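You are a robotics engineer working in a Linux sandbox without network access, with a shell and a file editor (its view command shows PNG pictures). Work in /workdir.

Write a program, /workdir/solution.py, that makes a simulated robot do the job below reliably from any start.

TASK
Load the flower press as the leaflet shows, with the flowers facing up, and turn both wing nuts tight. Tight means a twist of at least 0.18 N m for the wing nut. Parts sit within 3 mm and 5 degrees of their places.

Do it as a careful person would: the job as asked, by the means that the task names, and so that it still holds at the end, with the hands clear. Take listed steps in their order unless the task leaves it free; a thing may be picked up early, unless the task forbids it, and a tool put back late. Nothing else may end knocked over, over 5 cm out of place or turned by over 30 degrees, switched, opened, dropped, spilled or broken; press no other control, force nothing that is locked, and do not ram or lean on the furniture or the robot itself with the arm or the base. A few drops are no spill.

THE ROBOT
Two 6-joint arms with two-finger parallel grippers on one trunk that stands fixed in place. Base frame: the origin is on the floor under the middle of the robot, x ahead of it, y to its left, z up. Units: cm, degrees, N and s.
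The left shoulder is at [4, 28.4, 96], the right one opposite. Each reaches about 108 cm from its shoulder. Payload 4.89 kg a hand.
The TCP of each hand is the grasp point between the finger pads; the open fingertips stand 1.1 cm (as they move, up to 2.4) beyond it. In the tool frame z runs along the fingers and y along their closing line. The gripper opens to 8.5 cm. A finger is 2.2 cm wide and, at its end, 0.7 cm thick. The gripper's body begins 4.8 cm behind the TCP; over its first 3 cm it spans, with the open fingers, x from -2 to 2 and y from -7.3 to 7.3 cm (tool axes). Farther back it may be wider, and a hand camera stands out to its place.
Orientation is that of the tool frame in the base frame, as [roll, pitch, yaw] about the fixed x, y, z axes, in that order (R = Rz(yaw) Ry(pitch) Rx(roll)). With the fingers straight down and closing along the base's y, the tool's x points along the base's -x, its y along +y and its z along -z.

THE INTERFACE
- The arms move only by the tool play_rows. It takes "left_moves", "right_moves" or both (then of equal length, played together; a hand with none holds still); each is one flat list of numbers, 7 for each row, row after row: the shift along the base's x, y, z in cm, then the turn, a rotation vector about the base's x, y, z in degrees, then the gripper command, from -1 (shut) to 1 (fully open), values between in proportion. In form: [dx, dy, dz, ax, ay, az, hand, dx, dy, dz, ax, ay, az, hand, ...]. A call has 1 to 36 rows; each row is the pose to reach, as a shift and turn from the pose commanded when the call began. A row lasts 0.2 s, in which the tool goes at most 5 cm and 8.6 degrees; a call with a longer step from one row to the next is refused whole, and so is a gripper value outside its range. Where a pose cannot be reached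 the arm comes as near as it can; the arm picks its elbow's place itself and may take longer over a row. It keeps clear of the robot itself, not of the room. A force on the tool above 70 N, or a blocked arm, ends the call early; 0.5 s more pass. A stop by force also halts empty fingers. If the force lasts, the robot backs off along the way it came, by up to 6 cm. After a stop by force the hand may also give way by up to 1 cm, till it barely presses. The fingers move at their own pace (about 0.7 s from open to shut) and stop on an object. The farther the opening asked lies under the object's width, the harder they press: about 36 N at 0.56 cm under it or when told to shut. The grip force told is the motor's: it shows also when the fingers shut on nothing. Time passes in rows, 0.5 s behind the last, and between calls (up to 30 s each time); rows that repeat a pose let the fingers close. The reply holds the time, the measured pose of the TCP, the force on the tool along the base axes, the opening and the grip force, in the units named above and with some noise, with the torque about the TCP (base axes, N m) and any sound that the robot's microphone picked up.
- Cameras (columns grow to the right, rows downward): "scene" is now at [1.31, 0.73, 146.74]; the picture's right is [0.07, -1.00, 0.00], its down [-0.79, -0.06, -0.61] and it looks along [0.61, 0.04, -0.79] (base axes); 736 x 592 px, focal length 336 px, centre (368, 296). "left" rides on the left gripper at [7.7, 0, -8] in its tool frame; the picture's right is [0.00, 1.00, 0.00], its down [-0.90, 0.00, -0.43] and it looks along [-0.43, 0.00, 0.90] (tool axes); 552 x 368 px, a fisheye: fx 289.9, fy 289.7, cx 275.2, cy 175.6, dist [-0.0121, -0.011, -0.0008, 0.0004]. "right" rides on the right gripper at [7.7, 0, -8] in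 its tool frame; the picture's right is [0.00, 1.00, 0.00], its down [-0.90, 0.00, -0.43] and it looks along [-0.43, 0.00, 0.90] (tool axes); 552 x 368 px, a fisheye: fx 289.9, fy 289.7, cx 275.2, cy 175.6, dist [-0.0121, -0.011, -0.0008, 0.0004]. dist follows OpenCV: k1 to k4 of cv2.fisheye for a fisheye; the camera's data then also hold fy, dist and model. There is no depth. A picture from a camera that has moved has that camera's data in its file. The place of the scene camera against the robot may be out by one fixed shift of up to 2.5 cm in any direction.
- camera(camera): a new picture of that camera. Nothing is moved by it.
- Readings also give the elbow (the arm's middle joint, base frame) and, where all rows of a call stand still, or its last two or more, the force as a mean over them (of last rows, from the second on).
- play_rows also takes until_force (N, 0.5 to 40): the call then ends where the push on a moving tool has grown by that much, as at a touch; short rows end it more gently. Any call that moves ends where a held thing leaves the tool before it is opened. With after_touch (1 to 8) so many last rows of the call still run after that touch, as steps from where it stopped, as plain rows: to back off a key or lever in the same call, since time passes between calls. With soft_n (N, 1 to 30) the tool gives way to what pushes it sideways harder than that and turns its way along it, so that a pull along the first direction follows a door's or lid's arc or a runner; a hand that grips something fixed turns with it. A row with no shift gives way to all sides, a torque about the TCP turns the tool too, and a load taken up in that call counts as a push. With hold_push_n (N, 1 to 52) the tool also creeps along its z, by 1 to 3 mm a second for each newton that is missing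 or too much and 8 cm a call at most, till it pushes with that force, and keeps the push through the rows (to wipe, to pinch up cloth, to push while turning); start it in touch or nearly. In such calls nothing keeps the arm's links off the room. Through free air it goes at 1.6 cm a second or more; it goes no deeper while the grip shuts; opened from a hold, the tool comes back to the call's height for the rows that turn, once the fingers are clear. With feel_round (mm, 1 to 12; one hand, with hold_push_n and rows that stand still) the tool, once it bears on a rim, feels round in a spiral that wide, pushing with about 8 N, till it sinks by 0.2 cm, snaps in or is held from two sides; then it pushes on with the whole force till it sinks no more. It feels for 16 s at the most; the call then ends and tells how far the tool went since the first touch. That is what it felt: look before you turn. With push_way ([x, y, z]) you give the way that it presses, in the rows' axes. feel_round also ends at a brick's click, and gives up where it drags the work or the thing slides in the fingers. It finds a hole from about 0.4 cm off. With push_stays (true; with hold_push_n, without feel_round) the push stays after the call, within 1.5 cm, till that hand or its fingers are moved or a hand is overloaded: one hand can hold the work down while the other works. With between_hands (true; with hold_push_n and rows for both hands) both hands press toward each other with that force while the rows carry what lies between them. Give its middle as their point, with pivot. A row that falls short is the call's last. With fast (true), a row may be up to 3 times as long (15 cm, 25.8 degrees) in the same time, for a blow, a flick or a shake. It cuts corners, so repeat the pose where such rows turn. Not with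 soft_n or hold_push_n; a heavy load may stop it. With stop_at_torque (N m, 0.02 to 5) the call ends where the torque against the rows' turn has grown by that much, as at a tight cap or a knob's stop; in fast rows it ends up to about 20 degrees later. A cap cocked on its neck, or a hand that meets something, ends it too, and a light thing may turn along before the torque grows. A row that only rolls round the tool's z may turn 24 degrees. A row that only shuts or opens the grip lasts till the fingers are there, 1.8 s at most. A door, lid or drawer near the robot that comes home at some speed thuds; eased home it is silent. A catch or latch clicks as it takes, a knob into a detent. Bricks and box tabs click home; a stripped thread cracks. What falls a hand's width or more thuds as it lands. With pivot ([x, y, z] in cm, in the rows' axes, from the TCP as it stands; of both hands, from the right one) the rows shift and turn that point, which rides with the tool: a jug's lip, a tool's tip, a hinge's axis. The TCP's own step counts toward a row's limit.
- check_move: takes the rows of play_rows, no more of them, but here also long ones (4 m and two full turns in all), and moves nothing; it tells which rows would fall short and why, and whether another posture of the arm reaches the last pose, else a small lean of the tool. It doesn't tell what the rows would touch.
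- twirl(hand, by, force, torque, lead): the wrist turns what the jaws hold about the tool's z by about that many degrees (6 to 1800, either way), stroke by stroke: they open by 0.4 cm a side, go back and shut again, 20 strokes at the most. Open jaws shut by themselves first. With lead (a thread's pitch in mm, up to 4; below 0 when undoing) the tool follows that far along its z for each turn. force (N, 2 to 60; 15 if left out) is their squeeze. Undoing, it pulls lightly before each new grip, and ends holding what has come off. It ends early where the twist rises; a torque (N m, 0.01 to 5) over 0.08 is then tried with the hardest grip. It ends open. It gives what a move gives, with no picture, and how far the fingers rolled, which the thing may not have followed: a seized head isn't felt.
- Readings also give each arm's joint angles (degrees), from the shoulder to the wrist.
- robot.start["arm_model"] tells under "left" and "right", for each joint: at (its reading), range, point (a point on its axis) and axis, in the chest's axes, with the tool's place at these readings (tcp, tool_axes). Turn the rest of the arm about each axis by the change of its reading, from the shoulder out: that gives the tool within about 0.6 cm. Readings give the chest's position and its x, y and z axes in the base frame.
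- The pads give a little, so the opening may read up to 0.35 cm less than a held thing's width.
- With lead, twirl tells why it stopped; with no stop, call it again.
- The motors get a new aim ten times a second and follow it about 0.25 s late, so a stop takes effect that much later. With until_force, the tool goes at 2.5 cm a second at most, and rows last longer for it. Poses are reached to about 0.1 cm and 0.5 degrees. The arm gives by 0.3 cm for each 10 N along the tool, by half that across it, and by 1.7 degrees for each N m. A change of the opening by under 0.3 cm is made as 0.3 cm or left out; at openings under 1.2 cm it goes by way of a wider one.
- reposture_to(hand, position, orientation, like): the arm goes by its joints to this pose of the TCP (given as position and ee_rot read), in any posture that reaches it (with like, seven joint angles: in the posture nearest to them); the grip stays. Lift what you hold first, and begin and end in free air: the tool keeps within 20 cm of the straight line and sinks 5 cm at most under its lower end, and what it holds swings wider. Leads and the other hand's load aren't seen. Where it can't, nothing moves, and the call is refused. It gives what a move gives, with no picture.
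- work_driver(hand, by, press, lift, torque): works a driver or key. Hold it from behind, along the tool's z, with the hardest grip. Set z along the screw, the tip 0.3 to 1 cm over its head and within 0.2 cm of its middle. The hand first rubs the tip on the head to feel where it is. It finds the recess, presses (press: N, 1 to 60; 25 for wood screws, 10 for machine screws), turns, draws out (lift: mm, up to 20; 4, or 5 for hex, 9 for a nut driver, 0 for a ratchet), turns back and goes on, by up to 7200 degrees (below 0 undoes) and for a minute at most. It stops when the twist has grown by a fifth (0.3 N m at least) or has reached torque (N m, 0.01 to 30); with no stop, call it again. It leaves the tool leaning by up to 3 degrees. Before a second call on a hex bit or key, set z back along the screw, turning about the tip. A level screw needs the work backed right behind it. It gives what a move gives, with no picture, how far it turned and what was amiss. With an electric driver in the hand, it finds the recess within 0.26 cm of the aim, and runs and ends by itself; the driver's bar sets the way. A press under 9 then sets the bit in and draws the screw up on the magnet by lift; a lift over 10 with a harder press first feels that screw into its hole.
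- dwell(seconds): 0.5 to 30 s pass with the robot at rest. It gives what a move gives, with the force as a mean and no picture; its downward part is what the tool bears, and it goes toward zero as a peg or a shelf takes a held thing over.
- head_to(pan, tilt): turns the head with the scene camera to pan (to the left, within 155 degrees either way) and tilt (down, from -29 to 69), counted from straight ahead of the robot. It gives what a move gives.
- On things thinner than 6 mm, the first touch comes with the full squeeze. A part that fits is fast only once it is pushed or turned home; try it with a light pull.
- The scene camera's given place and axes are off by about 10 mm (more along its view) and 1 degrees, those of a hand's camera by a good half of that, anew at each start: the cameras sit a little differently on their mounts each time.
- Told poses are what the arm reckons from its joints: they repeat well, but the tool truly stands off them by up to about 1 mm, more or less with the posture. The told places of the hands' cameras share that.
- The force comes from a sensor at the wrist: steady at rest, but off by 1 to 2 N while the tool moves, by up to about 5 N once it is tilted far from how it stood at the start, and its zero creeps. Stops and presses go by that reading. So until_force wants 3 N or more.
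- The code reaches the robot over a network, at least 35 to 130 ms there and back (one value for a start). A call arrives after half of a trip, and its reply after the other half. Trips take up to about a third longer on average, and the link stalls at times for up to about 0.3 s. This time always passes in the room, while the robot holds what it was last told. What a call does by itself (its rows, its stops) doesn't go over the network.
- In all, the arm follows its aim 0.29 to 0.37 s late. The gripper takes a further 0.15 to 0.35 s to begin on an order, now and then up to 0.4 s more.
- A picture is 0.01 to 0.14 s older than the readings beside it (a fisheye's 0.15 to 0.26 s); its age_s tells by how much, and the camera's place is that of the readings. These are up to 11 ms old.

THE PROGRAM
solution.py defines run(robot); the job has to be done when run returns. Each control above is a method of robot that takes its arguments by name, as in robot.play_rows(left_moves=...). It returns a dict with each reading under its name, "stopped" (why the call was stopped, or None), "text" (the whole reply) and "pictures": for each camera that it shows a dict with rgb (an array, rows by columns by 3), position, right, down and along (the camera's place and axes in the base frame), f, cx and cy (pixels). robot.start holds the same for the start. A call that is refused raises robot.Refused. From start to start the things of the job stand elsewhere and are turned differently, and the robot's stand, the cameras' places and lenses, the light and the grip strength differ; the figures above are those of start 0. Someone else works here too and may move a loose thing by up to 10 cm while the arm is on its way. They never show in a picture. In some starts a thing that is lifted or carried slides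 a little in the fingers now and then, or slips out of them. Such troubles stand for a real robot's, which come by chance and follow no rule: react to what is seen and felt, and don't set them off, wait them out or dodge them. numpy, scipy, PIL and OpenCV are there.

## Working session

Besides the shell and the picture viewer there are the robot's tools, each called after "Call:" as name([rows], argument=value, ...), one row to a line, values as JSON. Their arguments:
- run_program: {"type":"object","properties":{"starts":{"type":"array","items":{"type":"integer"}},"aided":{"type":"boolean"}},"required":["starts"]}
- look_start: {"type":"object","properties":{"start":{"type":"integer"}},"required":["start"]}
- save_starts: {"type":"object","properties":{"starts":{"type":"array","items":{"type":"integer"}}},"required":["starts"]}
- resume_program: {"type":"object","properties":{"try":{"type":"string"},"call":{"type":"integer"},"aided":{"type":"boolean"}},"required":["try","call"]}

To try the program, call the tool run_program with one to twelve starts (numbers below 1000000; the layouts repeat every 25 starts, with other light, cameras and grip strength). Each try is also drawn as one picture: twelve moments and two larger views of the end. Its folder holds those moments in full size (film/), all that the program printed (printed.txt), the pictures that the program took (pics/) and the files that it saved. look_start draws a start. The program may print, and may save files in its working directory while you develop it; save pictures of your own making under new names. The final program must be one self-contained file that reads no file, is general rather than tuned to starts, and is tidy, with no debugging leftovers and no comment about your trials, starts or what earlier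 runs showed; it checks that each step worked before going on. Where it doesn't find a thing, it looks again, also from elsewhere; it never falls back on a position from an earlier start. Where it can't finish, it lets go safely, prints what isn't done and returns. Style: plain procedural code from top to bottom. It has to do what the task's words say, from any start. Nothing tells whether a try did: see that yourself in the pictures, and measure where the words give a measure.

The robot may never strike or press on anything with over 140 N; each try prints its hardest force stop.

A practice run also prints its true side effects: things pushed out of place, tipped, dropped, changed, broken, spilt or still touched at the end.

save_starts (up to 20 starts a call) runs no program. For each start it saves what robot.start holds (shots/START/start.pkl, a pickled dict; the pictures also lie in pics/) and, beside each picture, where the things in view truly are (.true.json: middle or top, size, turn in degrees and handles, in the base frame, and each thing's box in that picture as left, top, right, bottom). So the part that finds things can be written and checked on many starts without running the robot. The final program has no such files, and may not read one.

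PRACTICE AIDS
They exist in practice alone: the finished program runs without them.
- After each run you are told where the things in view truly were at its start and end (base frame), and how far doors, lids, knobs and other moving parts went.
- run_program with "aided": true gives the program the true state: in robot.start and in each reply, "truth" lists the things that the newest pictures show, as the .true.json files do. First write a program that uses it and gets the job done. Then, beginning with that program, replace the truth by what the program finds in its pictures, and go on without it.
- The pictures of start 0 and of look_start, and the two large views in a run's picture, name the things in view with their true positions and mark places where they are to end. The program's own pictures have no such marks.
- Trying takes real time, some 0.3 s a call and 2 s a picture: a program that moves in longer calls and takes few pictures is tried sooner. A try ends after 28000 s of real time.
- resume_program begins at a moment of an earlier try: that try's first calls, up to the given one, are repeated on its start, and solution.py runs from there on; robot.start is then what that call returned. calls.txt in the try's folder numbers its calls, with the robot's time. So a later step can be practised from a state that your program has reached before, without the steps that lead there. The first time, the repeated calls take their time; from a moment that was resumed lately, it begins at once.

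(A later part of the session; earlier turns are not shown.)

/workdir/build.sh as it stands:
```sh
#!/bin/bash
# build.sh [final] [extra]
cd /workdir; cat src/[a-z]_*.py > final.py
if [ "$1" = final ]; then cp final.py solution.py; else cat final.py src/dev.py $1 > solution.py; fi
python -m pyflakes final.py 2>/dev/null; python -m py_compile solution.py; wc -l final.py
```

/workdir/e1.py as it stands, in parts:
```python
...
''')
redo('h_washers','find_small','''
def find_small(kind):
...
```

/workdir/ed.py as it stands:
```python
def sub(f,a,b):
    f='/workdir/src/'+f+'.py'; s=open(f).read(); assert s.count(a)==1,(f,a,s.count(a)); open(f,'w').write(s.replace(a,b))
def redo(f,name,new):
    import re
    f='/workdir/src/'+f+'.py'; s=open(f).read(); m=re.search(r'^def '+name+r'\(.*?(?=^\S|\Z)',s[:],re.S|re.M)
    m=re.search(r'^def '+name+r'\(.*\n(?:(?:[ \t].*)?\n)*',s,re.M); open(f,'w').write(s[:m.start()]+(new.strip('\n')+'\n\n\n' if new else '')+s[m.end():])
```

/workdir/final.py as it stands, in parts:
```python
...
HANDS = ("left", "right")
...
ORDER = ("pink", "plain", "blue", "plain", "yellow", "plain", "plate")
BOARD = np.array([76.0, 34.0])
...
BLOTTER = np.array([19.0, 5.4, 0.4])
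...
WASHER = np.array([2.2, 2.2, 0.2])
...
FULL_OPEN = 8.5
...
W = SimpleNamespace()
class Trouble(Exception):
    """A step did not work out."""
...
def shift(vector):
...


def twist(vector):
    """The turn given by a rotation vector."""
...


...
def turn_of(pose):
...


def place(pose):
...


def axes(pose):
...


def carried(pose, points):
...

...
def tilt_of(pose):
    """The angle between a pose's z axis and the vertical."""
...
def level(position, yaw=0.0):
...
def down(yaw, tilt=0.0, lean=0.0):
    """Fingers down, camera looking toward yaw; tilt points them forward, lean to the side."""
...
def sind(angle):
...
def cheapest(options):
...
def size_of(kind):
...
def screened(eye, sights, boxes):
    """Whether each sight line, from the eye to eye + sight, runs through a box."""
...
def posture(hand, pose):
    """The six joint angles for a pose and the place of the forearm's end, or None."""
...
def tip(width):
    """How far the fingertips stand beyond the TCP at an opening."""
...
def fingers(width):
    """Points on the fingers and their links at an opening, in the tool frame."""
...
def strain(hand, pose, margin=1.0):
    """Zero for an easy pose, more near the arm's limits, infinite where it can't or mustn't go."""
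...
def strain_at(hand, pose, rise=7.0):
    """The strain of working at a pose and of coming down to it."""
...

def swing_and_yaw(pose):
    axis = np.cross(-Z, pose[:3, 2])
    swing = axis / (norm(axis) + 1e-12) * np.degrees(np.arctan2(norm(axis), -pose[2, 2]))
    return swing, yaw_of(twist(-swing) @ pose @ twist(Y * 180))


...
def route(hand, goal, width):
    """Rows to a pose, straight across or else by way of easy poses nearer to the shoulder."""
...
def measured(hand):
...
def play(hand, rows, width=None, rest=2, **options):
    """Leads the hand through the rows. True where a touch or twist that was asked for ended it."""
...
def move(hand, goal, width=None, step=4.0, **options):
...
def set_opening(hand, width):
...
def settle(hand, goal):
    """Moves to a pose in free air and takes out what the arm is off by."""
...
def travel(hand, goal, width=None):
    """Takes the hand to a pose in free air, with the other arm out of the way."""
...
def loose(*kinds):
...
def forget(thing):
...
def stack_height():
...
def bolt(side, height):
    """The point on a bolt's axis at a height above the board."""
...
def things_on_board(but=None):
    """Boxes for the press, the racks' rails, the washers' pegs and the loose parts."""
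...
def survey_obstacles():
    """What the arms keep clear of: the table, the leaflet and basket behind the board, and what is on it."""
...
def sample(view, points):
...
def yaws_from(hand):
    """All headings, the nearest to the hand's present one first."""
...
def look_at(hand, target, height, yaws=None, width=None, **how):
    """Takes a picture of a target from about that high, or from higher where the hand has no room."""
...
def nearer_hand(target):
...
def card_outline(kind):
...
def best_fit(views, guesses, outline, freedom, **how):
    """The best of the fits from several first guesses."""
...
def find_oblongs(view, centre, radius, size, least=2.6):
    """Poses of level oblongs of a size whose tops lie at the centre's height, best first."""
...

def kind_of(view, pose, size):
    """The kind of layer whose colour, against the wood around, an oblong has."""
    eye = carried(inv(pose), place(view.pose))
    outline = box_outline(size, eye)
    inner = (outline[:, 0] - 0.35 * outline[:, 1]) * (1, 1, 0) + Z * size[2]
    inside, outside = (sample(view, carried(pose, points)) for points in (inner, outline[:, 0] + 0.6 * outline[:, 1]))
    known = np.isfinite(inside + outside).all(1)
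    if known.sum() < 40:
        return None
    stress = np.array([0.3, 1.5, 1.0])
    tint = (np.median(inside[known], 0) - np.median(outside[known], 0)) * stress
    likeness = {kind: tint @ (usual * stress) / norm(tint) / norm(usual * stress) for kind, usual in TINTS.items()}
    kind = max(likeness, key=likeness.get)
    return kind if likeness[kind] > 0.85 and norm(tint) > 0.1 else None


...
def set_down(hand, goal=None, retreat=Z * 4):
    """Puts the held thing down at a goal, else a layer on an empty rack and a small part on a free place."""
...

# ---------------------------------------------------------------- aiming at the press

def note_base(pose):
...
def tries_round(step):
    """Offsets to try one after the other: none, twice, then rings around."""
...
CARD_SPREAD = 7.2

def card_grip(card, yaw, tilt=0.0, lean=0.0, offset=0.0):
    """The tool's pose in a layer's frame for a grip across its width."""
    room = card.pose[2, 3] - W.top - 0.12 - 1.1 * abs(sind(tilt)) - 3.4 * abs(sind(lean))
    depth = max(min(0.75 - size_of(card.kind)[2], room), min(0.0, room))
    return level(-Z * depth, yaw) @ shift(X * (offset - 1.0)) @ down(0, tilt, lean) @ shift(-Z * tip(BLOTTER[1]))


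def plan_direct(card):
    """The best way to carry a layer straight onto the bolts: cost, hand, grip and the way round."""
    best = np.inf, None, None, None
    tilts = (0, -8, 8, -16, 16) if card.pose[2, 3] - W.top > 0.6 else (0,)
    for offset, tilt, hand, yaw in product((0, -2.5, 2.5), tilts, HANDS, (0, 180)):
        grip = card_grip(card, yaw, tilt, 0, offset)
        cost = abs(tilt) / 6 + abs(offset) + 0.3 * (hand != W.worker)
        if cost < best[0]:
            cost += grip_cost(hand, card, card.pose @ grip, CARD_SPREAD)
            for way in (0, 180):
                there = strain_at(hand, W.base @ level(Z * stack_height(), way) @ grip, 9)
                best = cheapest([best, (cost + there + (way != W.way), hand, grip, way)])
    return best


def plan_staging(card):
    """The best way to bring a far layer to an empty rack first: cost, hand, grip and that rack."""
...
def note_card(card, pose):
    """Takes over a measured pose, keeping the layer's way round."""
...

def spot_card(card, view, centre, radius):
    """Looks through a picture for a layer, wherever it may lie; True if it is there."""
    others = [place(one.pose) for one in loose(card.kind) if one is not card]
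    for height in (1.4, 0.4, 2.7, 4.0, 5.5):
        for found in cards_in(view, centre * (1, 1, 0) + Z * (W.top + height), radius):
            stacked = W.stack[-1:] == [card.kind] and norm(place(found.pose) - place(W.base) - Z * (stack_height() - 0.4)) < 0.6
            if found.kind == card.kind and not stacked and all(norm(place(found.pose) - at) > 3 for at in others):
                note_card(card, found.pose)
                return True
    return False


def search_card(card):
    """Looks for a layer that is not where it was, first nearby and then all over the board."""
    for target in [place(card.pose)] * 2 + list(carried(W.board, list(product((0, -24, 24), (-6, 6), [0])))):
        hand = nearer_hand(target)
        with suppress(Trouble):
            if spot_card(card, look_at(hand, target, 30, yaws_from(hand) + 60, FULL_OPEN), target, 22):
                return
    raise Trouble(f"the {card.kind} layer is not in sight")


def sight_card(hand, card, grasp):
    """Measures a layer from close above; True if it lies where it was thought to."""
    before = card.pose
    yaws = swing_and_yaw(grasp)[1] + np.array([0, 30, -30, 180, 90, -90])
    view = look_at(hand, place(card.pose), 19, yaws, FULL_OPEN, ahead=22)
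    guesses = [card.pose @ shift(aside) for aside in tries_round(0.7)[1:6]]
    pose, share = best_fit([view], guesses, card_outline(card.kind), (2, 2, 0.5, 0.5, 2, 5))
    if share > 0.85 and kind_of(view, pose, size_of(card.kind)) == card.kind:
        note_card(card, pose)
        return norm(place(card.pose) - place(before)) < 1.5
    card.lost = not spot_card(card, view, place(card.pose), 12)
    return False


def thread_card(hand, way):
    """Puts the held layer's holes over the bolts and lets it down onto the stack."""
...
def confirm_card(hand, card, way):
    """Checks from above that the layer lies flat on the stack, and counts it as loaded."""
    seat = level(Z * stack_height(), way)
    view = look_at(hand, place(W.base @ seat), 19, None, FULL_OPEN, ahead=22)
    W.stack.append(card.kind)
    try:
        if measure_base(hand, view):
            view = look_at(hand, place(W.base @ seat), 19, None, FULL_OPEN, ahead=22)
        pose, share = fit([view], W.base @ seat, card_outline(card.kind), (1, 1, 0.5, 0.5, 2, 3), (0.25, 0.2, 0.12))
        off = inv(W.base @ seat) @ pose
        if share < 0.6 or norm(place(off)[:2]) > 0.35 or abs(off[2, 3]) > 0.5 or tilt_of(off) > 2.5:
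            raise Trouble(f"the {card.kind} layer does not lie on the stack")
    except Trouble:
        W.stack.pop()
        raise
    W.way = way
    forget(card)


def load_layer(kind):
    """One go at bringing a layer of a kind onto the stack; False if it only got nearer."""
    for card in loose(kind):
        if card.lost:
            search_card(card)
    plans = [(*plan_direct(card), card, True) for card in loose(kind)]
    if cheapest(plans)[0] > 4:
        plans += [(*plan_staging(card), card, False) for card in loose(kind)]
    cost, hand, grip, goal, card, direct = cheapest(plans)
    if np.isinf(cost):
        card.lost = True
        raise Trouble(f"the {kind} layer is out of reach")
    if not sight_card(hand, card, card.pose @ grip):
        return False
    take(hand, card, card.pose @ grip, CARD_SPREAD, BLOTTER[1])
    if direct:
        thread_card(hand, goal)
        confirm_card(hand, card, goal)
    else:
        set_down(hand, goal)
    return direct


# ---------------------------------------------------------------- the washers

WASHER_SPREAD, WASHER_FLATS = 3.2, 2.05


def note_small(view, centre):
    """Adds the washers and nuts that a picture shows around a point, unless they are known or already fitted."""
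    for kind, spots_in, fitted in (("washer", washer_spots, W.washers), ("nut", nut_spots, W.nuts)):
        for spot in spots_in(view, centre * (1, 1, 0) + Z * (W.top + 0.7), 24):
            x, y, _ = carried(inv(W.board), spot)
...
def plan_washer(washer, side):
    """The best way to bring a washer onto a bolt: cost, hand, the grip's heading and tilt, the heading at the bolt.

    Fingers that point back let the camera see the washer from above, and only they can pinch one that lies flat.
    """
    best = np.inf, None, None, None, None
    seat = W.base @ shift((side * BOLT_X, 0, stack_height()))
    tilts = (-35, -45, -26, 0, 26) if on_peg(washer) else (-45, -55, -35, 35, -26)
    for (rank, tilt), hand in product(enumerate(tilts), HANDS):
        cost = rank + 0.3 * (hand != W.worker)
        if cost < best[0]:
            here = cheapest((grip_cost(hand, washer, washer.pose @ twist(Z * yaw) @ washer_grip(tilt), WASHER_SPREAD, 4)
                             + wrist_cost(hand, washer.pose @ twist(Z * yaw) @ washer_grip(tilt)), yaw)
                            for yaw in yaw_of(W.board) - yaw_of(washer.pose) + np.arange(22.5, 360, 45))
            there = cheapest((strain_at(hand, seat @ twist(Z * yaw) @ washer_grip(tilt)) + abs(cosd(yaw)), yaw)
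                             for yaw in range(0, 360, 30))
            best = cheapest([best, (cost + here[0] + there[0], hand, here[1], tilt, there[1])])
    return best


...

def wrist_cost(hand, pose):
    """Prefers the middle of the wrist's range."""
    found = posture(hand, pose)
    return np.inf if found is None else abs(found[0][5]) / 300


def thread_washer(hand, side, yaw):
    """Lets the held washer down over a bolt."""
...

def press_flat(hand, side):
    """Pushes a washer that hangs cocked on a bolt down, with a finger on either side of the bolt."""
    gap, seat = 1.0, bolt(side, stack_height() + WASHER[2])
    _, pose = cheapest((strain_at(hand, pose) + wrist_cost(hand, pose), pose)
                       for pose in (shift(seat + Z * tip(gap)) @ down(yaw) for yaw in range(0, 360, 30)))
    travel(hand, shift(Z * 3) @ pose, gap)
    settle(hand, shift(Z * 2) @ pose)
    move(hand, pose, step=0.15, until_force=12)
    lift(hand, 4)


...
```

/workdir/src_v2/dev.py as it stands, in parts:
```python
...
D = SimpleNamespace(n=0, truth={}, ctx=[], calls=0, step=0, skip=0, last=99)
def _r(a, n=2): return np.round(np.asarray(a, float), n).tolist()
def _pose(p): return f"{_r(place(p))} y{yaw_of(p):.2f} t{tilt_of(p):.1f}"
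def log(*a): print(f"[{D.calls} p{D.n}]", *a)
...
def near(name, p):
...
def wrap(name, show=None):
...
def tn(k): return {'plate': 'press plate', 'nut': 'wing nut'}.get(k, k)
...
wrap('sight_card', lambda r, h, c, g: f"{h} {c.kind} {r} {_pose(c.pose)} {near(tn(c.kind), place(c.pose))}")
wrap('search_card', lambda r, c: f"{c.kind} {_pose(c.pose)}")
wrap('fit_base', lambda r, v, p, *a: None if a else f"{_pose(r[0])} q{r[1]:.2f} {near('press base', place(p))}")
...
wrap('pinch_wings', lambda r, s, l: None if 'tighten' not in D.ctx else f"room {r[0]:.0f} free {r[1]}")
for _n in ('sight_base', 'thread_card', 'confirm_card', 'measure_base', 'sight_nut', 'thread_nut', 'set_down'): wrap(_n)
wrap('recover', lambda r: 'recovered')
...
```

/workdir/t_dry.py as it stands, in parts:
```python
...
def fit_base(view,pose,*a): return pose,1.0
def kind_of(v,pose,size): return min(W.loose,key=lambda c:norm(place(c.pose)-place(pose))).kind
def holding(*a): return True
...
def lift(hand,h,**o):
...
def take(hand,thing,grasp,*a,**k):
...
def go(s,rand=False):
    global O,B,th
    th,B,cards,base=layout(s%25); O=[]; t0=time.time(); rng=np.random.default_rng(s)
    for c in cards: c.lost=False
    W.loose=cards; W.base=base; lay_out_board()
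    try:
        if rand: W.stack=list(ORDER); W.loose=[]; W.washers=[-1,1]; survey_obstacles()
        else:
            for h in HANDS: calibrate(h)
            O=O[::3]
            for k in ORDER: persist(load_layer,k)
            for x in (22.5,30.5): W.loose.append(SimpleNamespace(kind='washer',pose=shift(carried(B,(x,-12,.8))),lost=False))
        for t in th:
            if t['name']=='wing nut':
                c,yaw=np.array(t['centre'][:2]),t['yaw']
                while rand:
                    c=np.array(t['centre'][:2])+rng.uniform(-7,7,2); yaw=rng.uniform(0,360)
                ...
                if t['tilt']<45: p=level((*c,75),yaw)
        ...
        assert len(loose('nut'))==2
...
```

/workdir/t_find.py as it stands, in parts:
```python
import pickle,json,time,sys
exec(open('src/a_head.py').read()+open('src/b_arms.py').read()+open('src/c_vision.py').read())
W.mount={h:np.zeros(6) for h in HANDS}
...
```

```bash
cd /workdir && cat > e2.py <<'E'
from ed import *
redo('h_washers','press_flat','')
sub('h_washers',"        press_flat(hand, side)\n","        press_flat(hand, bolt(side, stack_height() + WASHER[2]))\n")
sub('f_grip','''# ---------------------------------------------------------------- aiming at the press
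''','''def press_flat(hand, point):
    """Pushes a part that hangs cocked down to a point, with room for a bolt between the fingers; True if it goes."""
    gap = 1.0
    _, pose = cheapest((strain_at(hand, pose) + wrist_cost(hand, pose), pose)
                       for pose in (shift(point + Z * tip(gap)) @ down(yaw) for yaw in range(0, 360, 30)))
    travel(hand, shift(Z * 3) @ pose, gap)
    settle(hand, shift(Z * 2) @ pose)
    move(hand, shift(-Z * 0.3) @ pose, step=0.15, until_force=12)
    left = measured(hand)[2, 3] - pose[2, 3]
    lift(hand, 4)
    return abs(left) < 0.25


# ---------------------------------------------------------------- aiming at the press
''')
redo('h_washers','wrist_cost','')
sub('b_arms','def swing_and_yaw(pose):','''def wrist_cost(hand, pose):
    """Prefers the middle of the wrist's range."""
    found = posture(hand, pose)
    return np.inf if found is None else abs(found[0][5]) / 300


def swing_and_yaw(pose):''')
redo('g_layers','card_grip','''
def card_grip(card, yaw, tilt=0.0, lean=0.0, offset=0.0):
    """The tool's pose in a layer's frame for a grip across its width, as deep as the board allows."""
    room = card.pose[2, 3] - W.top + 0.05 - 1.1 * abs(sind(tilt)) - 3.4 * abs(sind(lean))
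    depth = min(0.75 - size_of(card.kind)[2], room)
    return level(-Z * depth, yaw) @ shift(X * (offset - 1.0)) @ down(0, tilt, lean) @ shift(-Z * tip(BLOTTER[1]))


def on_rack(card):
    return tilt_of(card.pose) < 2.5 and any(
        abs(off[0]) < 3 and abs(off[1]) < 1.5 and abs(off[2]) < 0.25
        for off in (carried(inv(rack), place(card.pose)) for rack in W.racks))


def on_stack(card):
    """Whether a layer has both its holes on the bolts and is too far down to be taken alone."""
    off = inv(W.base) @ card.pose
    return norm(place(off)[:2]) < 0.6 and abs(off[1, 0]) < sind(3) and abs(off[2, 3] - stack_height()) < 0.6
''')
sub('g_layers','''    tilts = (0, -8, 8, -16, 16) if card.pose[2, 3] - W.top > 0.6 else (0,)
    for offset, tilt, hand, yaw in product((0, -2.5, 2.5), tilts, HANDS, (0, 180)):
        grip = card_grip(card, yaw, tilt, 0, offset)
        cost = abs(tilt) / 6 + abs(offset) + 0.3 * (hand != W.worker)
''','''    liked = 0 if on_rack(card) or card.kind == "plate" else 16
    for offset, tilt, hand, yaw in product((0, -2.5, 2.5, -5, 5), (0, -8, 8, -16, 16), HANDS, (0, 180)):
        grip = card_grip(card, yaw, tilt, 0, offset)
        cost = abs(abs(tilt) - liked) / 6 + abs(offset) + 0.3 * (hand != W.worker)
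''')
sub('g_layers','''"""The best way to carry a layer straight onto the bolts: cost, hand, grip and the way round."""''','''"""The best way to carry a layer straight onto the bolts: cost, hand, grip and the way round.

    A blotter that lies flat is pinched best with the corners of tilted fingers.
    """''')
redo('g_layers','spot_card','''
def fit_card(view, card, guesses):
    """A layer's pose near the guesses, however it leans, and the share of its outline seen; none if of another kind."""
    outline = card_outline(card.kind)
    pose, share = best_fit([view], guesses, outline, (2, 2, 0.5, 0.5, 2, 5))
    if share < 0.9 or not on_rack(SimpleNamespace(pose=pose)):
        leaning = [guess @ twist(lean) for lean in (0 * X, 10 * Y, -10 * Y, 14 * X, -14 * X) for guess in (pose, guesses[0])]
        pose, share = best_fit([view], leaning, outline, (2, 2, 1.5, 8, 8, 5), reaches=(0.8, 0.5, 0.3, 0.2, 0.12), needed=90)
    return pose, share * (kind_of(view, pose, size_of(card.kind), things_on_board(but=card)) == card.kind)


def spot_card(card, view, centre, radius, enough=0.85):
    """Looks through a picture for a layer, wherever it may lie; True if it is there."""
    known = [one.pose for one in loose(*ORDER) if one is not card]
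    known += [W.base @ shift(Z * (stack_height() - BLOTTER[2]))] * (W.stack[-1:] == [card.kind])
    best = None, 0.0
    for height in (1.4, 0.4, 2.7, 4.0, 5.5):
        for guess in find_oblongs(view, centre * (1, 1, 0) + Z * (W.top + height), radius, BLOTTER, least=2.2):
            if best[1] < 0.9 and kind_of(view, guess, BLOTTER, things_on_board(but=card)) == card.kind:
                pose, share = fit_card(view, card, [guess @ shift(X * along) for along in (0, 0.9, -0.9)])
                if all(norm(place(pose) - place(one)) > 1.5 or abs(pose[:3, 0] @ one[:3, 1]) > 0.2 for one in known):
                    best = max(best, (pose, share), key=lambda found: found[1])
    if best[1] > enough:
        note_card(card, best[0])
    return best[1] > enough
''')
redo('g_layers','search_card','''
def search_card(card):
    """Looks for a layer that is not where it was, first nearby from several sides and then all over the board."""
    targets = [place(card.pose)] * 3 + list(carried(W.board, list(product((0, -24, 24), (-6, 6), [0]))))
    for count, target in enumerate(targets):
        hand = nearer_hand(target)
        with suppress(Trouble):
            view = look_at(hand, target, 30, yaws_from(hand) + 60, FULL_OPEN)
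            if spot_card(card, view, target, 22, 0.85 if count < 2 else 0.72):
                return
    raise Trouble(f"the {card.kind} layer is not in sight")
''')
redo('g_layers','sight_card','''
def sight_card(hand, card, grasp):
    """Measures a layer from close above; True if it lies where it was thought to."""
    before = card.pose
    yaws = swing_and_yaw(grasp)[1] + np.array([0, 30, -30, 180, 90, -90])
    view = look_at(hand, place(card.pose), 19, yaws, FULL_OPEN, ahead=22)
    pose, share = fit_card(view, card, [card.pose @ shift(aside) for aside in tries_round(0.7)[1:6]])
    if share > (0.85 if on_rack(card) else 0.7):
        note_card(card, pose)
        return norm(place(card.pose) - place(before)) < 1.5 and norm(turn_of(inv(before) @ card.pose)) < 8
    card.lost = not spot_card(card, view, place(card.pose), 12)
    return False
''')
sub('g_layers','''    except Trouble:
        W.stack.pop()
        raise
''','''    except Trouble:
        W.stack.pop()
        card.lost = True
        raise
''')
redo('g_layers','load_layer','''
def load_layer(kind):
    """One go at bringing a layer of a kind onto the stack; False if it only got nearer."""
    for card in loose(kind):
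        if card.lost:
            search_card(card)
        if on_stack(card):
            top = carried(W.base, Z * (stack_height() + size_of(kind)[2]))
            card.lost = not press_flat(nearer_hand(top), top)
            if not card.lost:
                W.stack.append(kind)
                forget(card)
                survey_obstacles()
            return not card.lost
    cards = [card for card in loose(kind) if not on_rack(card)] or loose(kind)
    plans = [(*plan_direct(card), card, True) for card in cards]
    if cheapest(plans)[0] > 4:
        plans += [(*plan_staging(card), card, False) for card in cards]
    cost, hand, grip, goal, card, direct = cheapest(plans)
    if np.isinf(cost):
        card.lost = True
        raise Trouble(f"the {kind} layer is out of reach")
    if not sight_card(hand, card, card.pose @ grip):
        return False
    take(hand, card, card.pose @ grip, CARD_SPREAD, BLOTTER[1])
    if direct:
        thread_card(hand, goal)
        confirm_card(hand, card, goal)
    else:
        set_down(hand, goal)
    return direct
''')
sub('c_vision','''def kind_of(view, pose, size):
    """The kind of layer whose colour, against the wood around, an oblong has."""''','''def kind_of(view, pose, size, clutter=()):
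    """The kind of layer whose colour an oblong has, against the wood around that no known clutter covers."""''')
sub('c_vision','''    inside, outside = (sample(view, carried(pose, points)) for points in (inner, outline[:, 0] + 0.6 * outline[:, 1]))
    known = np.isfinite(inside + outside).all(1)
    if known.sum() < 40:
        return None
    stress = np.array([0.3, 1.5, 1.0])
    tint = (np.median(inside[known], 0) - np.median(outside[known], 0)) * stress
''','''    around = carried(pose, outline[:, 0] + 0.6 * outline[:, 1])
    inside, outside = sample(view, carried(pose, inner)), sample(view, around)
    known = np.isfinite(inside + outside).all(1)
    if known.sum() < 40:
        return None
    if clutter:
        around = np.vstack([around] + [carried(pose, outline[:, 0] + out * outline[:, 1]) for out in (2, 4)])
        bare = ~screened(place(view.pose), 1.5 * (around - place(view.pose)), clutter)
        outside = sample(view, around)[bare & (np.abs(carried(inv(W.board), around)[:, :2]) < BOARD / 2).all(1)]
        outside = outside[np.isfinite(outside).all(1)]
    else:
        outside = outside[known]
    if len(outside) < 10:
        return None
    stress = np.array([0.3, 1.5, 1.0])
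    tint = (np.median(inside[known], 0) - np.median(outside, 0)) * stress
''')
E
python e2.py; ./build.sh; sed -i 's/def kind_of(v,pose,size):/def kind_of(v,pose,size,c=0):/; s/return o.get(.until_force.)==4/return o.get("until_force")==4 and h==-1.1/' t_dry.py; nproc; seq 0 24 | xargs -P 4 -n 4 python t_dry.py | sort -n | cut -c1-250
```

```text
1851 final.py
2
0 call8 calr8 pin:l pla:l blu:r pla:l yel:l pla:lt16 pla:r was:rt35 was:rt35 nut:rH /0.3 nut:rH /0.3 rows 2435 calls 274 4s
1 call8 calr8 pin:l pla:l blu:r pla:l yel:l pla:lt16 pla:r was:rt35 was:rt35 nut:rt18W nut:lH /0.3 nut:lt20W nut:lH /0.3 rows 2902 calls 319 6s
2 call8 calr8 pin:l pla:l blu:r pla:l yel:l pla:lt20 pla:l pla:r was:rt35 was:rt35 nut:rt20W nut:lH /1.6 nut:lt20W nut:lH /0.3 rows 3102 calls 337 6s
3 call8 calr8 pin:r pla:r blu:r pla:r yel:r pla:rt16 pla:r was:rt35 was:rt35 nut:rt20W nut:rH /0.3 nut:rt20W nut:rH /0.3 rows 2650 calls 294 4s
4 call8 calr8 pin:l pla:l blu:r pla:l yel:l pla:lt16 pla:r was:rt35 was:rt35 nut:rt20W nut:rH /0.3 nut:rt20W nut:rH /0.3 rows 2845 calls 304 5s
5 call8 calr8 pin:l pla:l blu:l pla:lt8 yel:l pla:l pla:l was:lt35 was:lt35 nut:lt20W nut:lH /0.3 nut:lt20W nut:lH /0.3 rows 2837 calls 317 5s
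6 call8 calr8 pin:l pla:l blu:rt8 pla:l yel:l pla:lt20 pla:l pla:r was:rt35 was:rt35 nut:rW nut:rt20W nut:lH /0.3 nut:lt20W nut:lH /0.3 rows 3271 calls 355 9s
7 call8 calr8 pin:l pla:l blu:r pla:l yel:l pla:lt16 pla:r was:rt35 was:rt35 nut:rt20W nut:rH /1.2 nut:rt20W nut:rH /0.3 rows 2901 calls 305 6s
8 call8 calr8 pin:l pla:l blu:r pla:l yel:l pla:lt20 pla:l pla:r was:rt35 was:rt35 nut:rt20W nut:rH /0.3 nut:rt20W nut:rH /0.3 rows 2883 calls 313 6s
9 call8 calr8 pin:r pla:r blu:r pla:r yel:r pla:r pla:r was:rt35 was:rt35 nut:rt20W nut:rH /0.3 nut:rt20W nut:rH /0.3 rows 2549 calls 299 5s
10 call8 calr8 pin:r pla:r blu:rt8 pla:r yel:r pla:rt21 pla:r pla:r was:rt35 was:rt35 nut:rt15W nut:rH /0.3 nut:rt12W nut:rt20W nut:rH /0.3 rows 3045 calls 331 11s
11 call8 calr6 pin:l pla:l blu:lt8 pla:l yel:l pla:lt16 pla:l was:lt35 was:lt35 (he nut is out of reach) ! nut:lt20W nut:lH /0.3 nut:lW nut:lt20W nut:lH /0.3 rows 2900 calls 332 7s
12 call8 calr8 pin:l pla:l blu:r pla:l yel:l pla:lt16 pla:r was:rt35 was:rt35 nut:rt20W nut:rH /0.3 nut:rt20W nut:rH /0.6 rows 2732 calls 301 5s
13 call8 calr8 pin:l pla:l blu:r pla:l yel:l pla:lt20 pla:l pla:r was:rt35 was:rt35 nut:rt20W nut:rH /0.3 nut:rt20W nut:rH /0.3 rows 2933 calls 313 6s
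14 call8 calr8 pin:r pla:r blu:r pla:r yel:r pla:r pla:r was:rt35 was:rt35 nut:rt20W nut:rH /0.3 nut:rt20W nut:rH /0.3 rows 2737 calls 307 4s
15 call8 calr8 pin:l pla:l blu:r pla:l yel:l pla:lt16 pla:r was:rt35 was:rt35 nut:rt20W nut:rH /0.3 nut:rt20W nut:lH /0.3 rows 2946 calls 315 6s
16 call8 calr8 pin:r pla:r blu:r pla:r yel:r pla:r pla:r was:rt35 was:rt35 nut:rW nut:rt20W nut:rH /0.3 nut:rt20W nut:rH /0.3 rows 2755 calls 319 10s
17 call8 calr8 pin:r pla:r blu:r pla:r yel:r pla:r pla:r was:rt35 was:rt35 nut:rH /0.7 nut:rt20W nut:rH /0.3 rows 2487 calls 279 3s
18 call8 calr8 pin:r pla:r blu:r pla:r yel:r pla:r pla:r was:rt35 was:rt35 nut:rt20W nut:rH /0.3 nut:rt20W nut:rH /0.3 rows 2587 calls 300 7s
19 call8 calr8 pin:r pla:r blu:r pla:r yel:r pla:r pla:r was:rt35 was:rt35 nut:rt20W nut:rH /0.3 nut:rt20W nut:rH /0.4 rows 2746 calls 304 7s
20 call8 calr8 pin:l pla:l blu:r pla:l yel:l pla:lt16 pla:r was:rt35 was:rt35 nut:rt15W nut:rH /0.3 nut:rH /0.3 rows 2647 calls 285 5s
21 call8 calr8 pin:l pla:l blu:r pla:l yel:l pla:lt20 pla:l pla:r was:rt35 was:rt35 nut:rt15W nut:rH /0.3 nut:rt20W nut:rH /0.3 rows 2784 calls 314 4s
22 call8 calr8 pin:r pla:r blu:rt8 pla:r yel:r pla:rt27 pla:r pla:r was:rt35 was:rt35 nut:rt18W nut:rH /0.7 nut:rt20W nut:rH /0.3 rows 3168 calls 327 3s
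23 call8 calr8 pin:r pla:r blu:r pla:r yel:r pla:r pla:r was:rt35 was:rt35 nut:rt20W nut:rH /0.3 nut:rt15W nut:rH /0.3 rows 2595 calls 304 2s
24 call8 calr8 pin:l pla:l blu:rt8 pla:l yel:l pla:lt20 pla:l pla:r was:rt35 was:rt35 nut:rt20W nut:rH /0.3 nut:rt20W nut:rH /0.3 rows 2926 calls 313 5s
```

```bash
cd /workdir && python - <<'E'
s=open('src/dev.py').read()
s=s.replace('''wrap('search_card', lambda r, c: f"{c.kind} {_pose(c.pose)}")''','''wrap('spot_card', lambda r, c, *a: f"{c.kind} {r} {_pose(c.pose)} {near(tn(c.kind), place(c.pose))}")
wrap('press_flat', lambda r, h, p: f"{r} {_r(p)}")''')
s=s.replace("for _n in ('sight_base',","for _n in ('search_card', 'sight_base',")
open('src/dev.py','w').write(s)
E
cat > x_drop.py <<'E'
D.last=10; D.dropped=set()
_take=take
def take(hand,thing,*a,**k):
    _take(hand,thing,*a,**k)
    if not hasattr(D,'rng'): D.rng=np.random.default_rng(int(abs(W.robot.start['pictures']['scene']['position'][0])*1000)+SEED)
    r=D.rng
    if D.step in D.dropped: return
    D.dropped.add(D.step)
    if r.random()>{'washer':.8,'nut':.5}.get(thing.kind,.45): return
    for _ in range(20):
        f=r.choice([r.uniform(0,.3),r.uniform(.2,.7),r.uniform(.7,1.05)],p=[.4,.35,.25]); p=measured(hand)
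        to=place(p)+f*(place(W.base)-place(p))*(1,1,0); to[2]=W.top+r.uniform(9,12)+2*(f>.5)
        g=shift(to)@twist(Z*r.uniform(-70,70)*min(1,2*f))@axes(p)@twist(Y*r.uniform(-8,8))
        try: rows=route(hand,g,W.width[hand]); break
        except Trouble: rows=None
    if not rows or np.isinf(strain(hand,g)): return
    play(hand,rows); log('DROP',thing.kind,round(f,2),_pose(g@thing.grip))
    w=W.width[hand]
    with suppress(Trouble): set_opening(hand,thing.width+1.2)
    set_opening(hand,w)
    raise Trouble('dropped on purpose')
SEED=0
E
./build.sh x_drop.py
```

```text
1851 final.py
```

Call:
run_program(starts=[200,201,202,203,204,205,206,207,208,209,210,211], aided=true)

```text
start 200: the program ran to its end; ended at 1500 s after 656 calls; force stops 0; side effects: none; picture: runs/037_start200/film.png
truly, at the start (base frame, cm): press base middle [68.2, 9.6, 78.2], turned -107.0 degrees; pink flower blotter middle [43.4, 20.1, 76.2], turned -45.0 degrees; plain blotter middle [49.3, 26.0, 76.2], turned -45.0 degrees; blue flower blotter middle [86.8, -11.4, 76.2], turned -45.0 degrees; plain blotter middle [37.5, 14.1, 76.2], turned -45.0 degrees; yellow flower blotter middle [55.3, 32.0, 76.3], turned -45.0 degrees; plain blotter middle [92.8, -5.5, 76.3], turned -45.0 degrees; press plate middle [80.9, -17.4, 76.6], turned -45.0 degrees; washer middle [72.5, -20.1, 75.9], turned -45.0 degrees; washer middle [78.1, -25.8, 75.9], turned -45.0 degrees; wing nut middle [56.2, 2.5, 75.9], turned -45.0 degrees; wing nut middle [63.3, -4.6, 75.9], turned -45.0 degrees; flower pressing board middle [65.1, 4.3, 75.1], turned -45.0 degrees; grey silicone mat middle [72.9, 8.9, 74.1], turned -135.0 degrees; stencil wallet middle [77.4, 49.9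, 90.7], turned -135.0 degrees; flower press leaflet middle [91.5, 19.4, 87.4], turned -45.0 degrees
truly, at the end (base frame, cm): press base middle [68.2, 9.6, 78.2], turned -107.0 degrees; pink flower blotter middle [68.2, 9.6, 77.0], turned 73.0 degrees; plain blotter middle [68.2, 9.6, 77.4], turned 73.0 degrees; blue flower blotter middle [68.2, 9.5, 77.8], turned 73.0 degrees; plain blotter middle [68.2, 9.6, 78.2], turned 73.0 degrees; yellow flower blotter middle [68.2, 9.6, 78.6], turned 73.0 degrees; plain blotter middle [68.1, 9.6, 79.0], turned 73.0 degrees; press plate middle [68.2, 9.6, 79.8], turned 73.0 degrees; washer middle [65.9, 1.9, 80.5], turned -177.0 degrees; washer middle [70.9, 0.2, 75.1], turned -72.0 degrees; wing nut middle [56.2, 2.5, 75.9], turned -45.0 degrees; wing nut middle [63.3, -4.6, 75.9], turned -45.0 degrees; cling film box middle [67.8, 60.0, 93.2], turned -135.0 degrees; transfer tape roll middle [70.3, 72.1, 90.7], turned -135.0 degrees; baking paper roll middle [72.2, 57.3, 88.7], turned -135.0 degrees; grey woven basket middle [74.6, 61.5, 85.8], turned -135.0 degrees
again: the washer is out of reach
[444 p105] recover recovered
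[466 p113] find_small [('nut', [63.1, -4.4, 74.7]), ('nut', [56.0, 2.6, 74.7]), ('washer', [70.7, 0.1, 75.4])]
[470 p115] sight_washer left True [70.85, 0.24, 75.07] y0.00 t0.0 T[70.9, 0.2, 75.1] y-72.0 t0
Trying again: the washer is out of reach
[473 p115] recover recovered
[495 p123] find_small [('nut', [63.1, -4.4, 74.7]), ('nut', [56.0, 2.6, 74.7]), ('washer', [70.7, 0.1, 75.4])]
[499 p125] sight_washer left True [70.86, 0.21, 75.04] y0.00 t0.0 T[70.9, 0.2, 75.1] y-72.0 t0
Trying again: the washer is out of reach
[502 p125] recover recovered
[524 p133] find_small [('nut', [63.1, -4.4, 74.7]), ('nut', [56.0, 2.6, 74.7]), ('washer', [70.7, 0.1, 75.4])]
[528 p135] sight_washer left True [70.84, 0.21, 75.02] y0.00 t0.0 T[70.9, 0.2, 75.1] y-72.0 t0
Trying again: the washer is out of reach
[531 p135] recover recovered
[553 p143] find_small [('nut', [63.1, -4.4, 74.7]), ('nut', [56.0, 2.6, 74.7]), ('washer', [70.7, 0.1, 75.4])]
[557 p145] sight_washer left True [70.85, 0.22, 75.03] y0.00 t0.0 T[70.9, 0.2, 75.1] y-72.0 t0
Trying again: the washer is out of reach
[560 p145] recover recovered
[582 p153] find_small [('nut', [63.1, -4.4, 74.7]), ('nut', [56.0, 2.6, 74.7]), ('washer', [70.7, 0.1, 75.4])]
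[586 p155] sight_washer left True [70.83, 0.22, 75.04] y0.00 t0.0 T[70.9, 0.2, 75.1] y-72.0 t0
Trying again: the washer is out of reach
[589 p155] recover recovered
[611 p163] find_small [('nut', [63.1, -4.4, 74.7]), ('nut', [56.0, 2.6, 74.7]), ('washer', [70.7, -0.0, 75.4])]
[615 p165] sight_washer left True [70.85, 0.2, 75.1] y0.00 t0.0 T[70.9, 0.2, 75.1] y-72.0 t0
Trying again: the washer is out of reach
[618 p165] recover recovered
[624 p168] find_small [('nut', [63.1, -4.4, 74.7]), ('nut', [56.0, 2.6, 74.7]), ('washer', [70.7, 0.1, 75.4]), ('washer', [37.4, 2.1, 75.5])]
[628 p170] sight_washer left False [37.43, 2.1, 75.5] y0.00 t0.0 T[65.9, 1.9, 80.5] y-177.0 t180
[628 p170] fit_washer 1 -> False at 1432.8
[648 p178] find_small [('nut', [63.1, -4.4, 74.7]), ('nut', [56.0, 2.6, 74.7]), ('washer', [70.7, 0.1, 75.4])]
[652 p180] sight_washer left True [70.84, 0.22, 75.07] y0.00 t0.0 T[70.9, 0.2, 75.1] y-72.0 t0
Trying again: the washer is out of reach
[655 p180] recover recovered
Stopped: the washer is out of reach. Not done: fitting a washer, starting a nut, running a nut down, starting a nut, running a nut down, tightening a nut, tightening a nut, tightening a nut.
[656 p180] real time 1972 cpu 92

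start 201: the program ran to its end; ended at 486 s after 168 calls; force stops 0; side effects: none; picture: runs/037_start201/film.png
truly, at the start (base frame, cm): press base middle [67.7, 16.6, 78.2], turned -121.0 degrees; pink flower blotter middle [47.0, 23.6, 76.2], turned -45.0 degrees; plain blotter middle [52.9, 29.6, 76.2], turned -45.0 degrees; blue flower blotter middle [90.4, -7.9, 76.2], turned -45.0 degrees; plain blotter middle [41.0, 17.7, 76.2], turned -45.0 degrees; yellow flower blotter middle [58.8, 35.5, 76.3], turned -45.0 degrees; plain blotter middle [96.3, -2.0, 76.3], turned -45.0 degrees; press plate middle [84.4, -13.9, 76.6], turned -45.0 degrees; washer middle [76.0, -16.6, 75.9], turned -45.0 degrees; washer middle [81.7, -22.3, 75.9], turned -45.0 degrees; wing nut middle [74.4, 3.6, 75.8], turned -13.0 degrees; wing nut middle [70.8, 6.0, 75.8], turned -157.0 degrees; flower pressing board middle [68.6, 7.8, 75.1], turned -45.0 degrees; grey silicone mat middle [76.4, 12.4, 74.1], turned -135.0 degrees; stencil wallet middle [81.0, 53.4, 90.7], turned -135.0 degrees; cling film box middle [71.3, 63.5, 93.2], turned -135.0 degrees
truly, at the end (base frame, cm): press base middle [67.7, 16.6, 78.2], turned -121.0 degrees; pink flower blotter middle [85.3, -13.2, 77.4], turned 135.0 degrees; plain blotter middle [52.9, 29.5, 76.2], turned -45.0 degrees; blue flower blotter middle [90.4, -7.9, 76.2], turned -45.0 degrees; plain blotter middle [41.0, 17.7, 76.2], turned -45.0 degrees; yellow flower blotter middle [58.8, 35.5, 76.3], turned -45.0 degrees; plain blotter middle [96.3, -2.0, 76.3], turned -45.0 degrees; press plate middle [84.5, -13.8, 76.6], turned -45.0 degrees; washer middle [76.0, -16.6, 75.9], turned -45.0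 degrees; washer middle [81.7, -22.3, 75.9], turned -45.0 degrees; wing nut middle [74.2, 3.7, 75.7], turned -13.0 degrees; wing nut middle [70.6, 5.9, 75.7], turned -157.0 degrees; cling film box middle [71.3, 63.5, 93.2], turned -135.0 degrees; transfer tape roll middle [73.8, 75.7, 90.7], turned -135.0 degrees; baking paper roll middle [75.7, 60.9, 88.8], turned -135.0 degrees
ue [85.41, -13.38, 77.29] y135.11 t0.0 T[85.3, -13.3, 77.4] y135.0 t0
[101 p27] press_flat False [85.73, -13.31, 77.21]
[101 p27] load_layer pink -> False at 286.2
[103 p28] spot_card pink True [85.4, -13.38, 77.27] y135.21 t0.0 T[85.3, -13.3, 77.4] y135.0 t0
[107 p28] press_flat False [85.73, -13.31, 77.21]
[107 p28] load_layer pink -> False at 304.4
[109 p29] spot_card pink True [85.37, -13.37, 77.29] y135.13 t0.0 T[85.3, -13.3, 77.4] y135.0 t0
[113 p29] press_flat False [85.73, -13.31, 77.21]
[113 p29] load_layer pink -> False at 323.0
[115 p30] spot_card pink True [85.36, -13.35, 77.34] y135.09 t0.0 T[85.3, -13.3, 77.4] y135.0 t0
[119 p30] press_flat False [85.73, -13.31, 77.21]
[119 p30] load_layer pink -> False at 341.5
[121 p31] spot_card pink True [85.36, -13.37, 77.29] y135.18 t0.0 T[85.3, -13.3, 77.4] y135.0 t0
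[128 p31] press_flat False [85.73, -13.31, 77.21]
[128 p31] load_layer pink -> False at 364.4
[130 p32] spot_card pink True [85.36, -13.36, 77.28] y135.13 t0.0 T[85.3, -13.3, 77.4] y135.0 t0
[135 p32] press_flat False [85.73, -13.31, 77.21]
[135 p32] load_layer pink -> False at 384.4
[137 p33] spot_card pink True [85.37, -13.35, 77.3] y135.11 t0.0 T[85.3, -13.3, 77.4] y135.0 t0
[143 p33] press_flat False [85.73, -13.31, 77.21]
[143 p33] load_layer pink -> False at 405.6
[145 p34] spot_card pink True [85.38, -13.35, 77.33] y135.15 t0.0 T[85.3, -13.3, 77.4] y135.0 t0
[149 p34] press_flat False [85.73, -13.31, 77.21]
[149 p34] load_layer pink -> False at 424.0
[151 p35] spot_card pink True [85.35, -13.34, 77.38] y135.09 t0.0 T[85.3, -13.3, 77.4] y135.0 t0
[155 p35] press_flat False [85.73, -13.31, 77.21]
[155 p35] load_layer pink -> False at 443.0
[157 p36] spot_card pink True [85.37, -13.34, 77.31] y135.17 t0.0 T[85.3, -13.3, 77.4] y135.0 t0
[161 p36] press_flat False [85.73, -13.31, 77.21]
[161 p36] load_layer pink -> False at 461.6
[163 p37] spot_card pink True [85.37, -13.31, 77.31] y135.19 t0.0 T[85.3, -13.2, 77.4] y135.0 t0
[167 p37] press_flat False [85.73, -13.31, 77.21]
[167 p37] load_layer pink -> False at 480.1
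Stopped: the pink layer does not lie on the stack. Not done: loading layer 1 (pink), loading layer 2 (plain), loading layer 3 (blue), loading layer 4 (plain), loading layer 5 (yellow), loading layer 6 (plain), loading layer 7 (plate), fitting a washer, fitting a washer, starting a nut, running a nut down, starting a nut, running a nut down, tightening a nut, tightening a nut, tightening a nut.
[168 p37] real time 875 cpu 83

start 202: the program ran to its end; ended at 795 s after 344 calls; force stops 0; side effects: none; picture: runs/037_start202/film.png
truly, at the start (base frame, cm): press base middle [79.2, 0.9, 78.2], turned -159.0 degrees; pink flower blotter middle [46.9, 16.6, 76.2], turned -45.0 degrees; plain blotter middle [52.9, 22.5, 76.2], turned -45.0 degrees; blue flower blotter middle [90.4, -15.0, 76.2], turned -45.0 degrees; plain blotter middle [41.0, 10.6, 76.2], turned -45.0 degrees; yellow flower blotter middle [58.8, 28.4, 76.3], turned -45.0 degrees; plain blotter middle [96.3, -9.0, 76.3], turned -45.0 degrees; press plate middle [84.4, -20.9, 76.6], turned -45.0 degrees; washer middle [76.0, -23.7, 75.9], turned -45.0 degrees; washer middle [81.7, -29.3, 75.9], turned -45.0 degrees; wing nut middle [62.2, 5.1, 75.8], turned -31.0 degrees; wing nut middle [64.8, -5.3, 75.7], turned -60.0 degrees; flower pressing board middle [68.6, 0.7, 75.1], turned -45.0 degrees; grey silicone mat middle [76.4, 5.4, 74.1], turned -135.0 degrees; large blue mat middle [100.1, -42.8, 74.0], turned -141.0 degrees; flower press leaflet middle [95.1, 15.9, 87.4], turned -45.0 degrees
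truly, at the end (base frame, cm): press base middle [79.2, 0.9, 78.2], turned -159.0 degrees; pink flower blotter middle [79.2, 0.9, 77.0], turned 21.0 degrees; plain blotter middle [79.2, 0.8, 77.4], turned 21.0 degrees; blue flower blotter middle [79.3, 0.8, 77.8], turned 21.0 degrees; plain blotter middle [79.2, 0.9, 78.2], turned 21.0 degrees; yellow flower blotter middle [79.2, 0.8, 78.6], turned 21.0 degrees; plain blotter middle [79.2, 0.9, 79.0], turned 21.0 degrees; press plate middle [79.3, 0.8, 79.8], turned 21.0 degrees; washer middle [71.7, -2.0, 80.5], turned 46.0 degrees; washer middle [86.7, 3.6, 80.5], turned 166.0 degrees; wing nut middle [62.0, 5.2, 75.7], turned -31.0 degrees; wing nut middle [71.7, -2.0, 82.0], turned -102.0 degrees; cling film box middle [71.3, 56.5, 93.2], turned -135.0 degrees; transfer tape roll middle [73.8, 68.6, 90.7], turned -135.0 degrees; baking paper roll middle [75.7, 53.8, 88.7], turned -135.0 degrees
0
[252 p55] take right washer w2.04 f36.9 tilt 35 q[7.0, 66.0, 0.0, 34.0, 66.0, 98.0, -13.0]
[254 p56] check_grip washer d[0.01, -0.02, 0.01] [0.0, 0.0, 0.0] world [77.53, 5.28, 83.54] y110.49 t35.0 T[77.5, 5.2, 83.5] y39.0 t35
[260 p56] thread_washer done T[71.7, -2.0, 80.5] y43.0 t0
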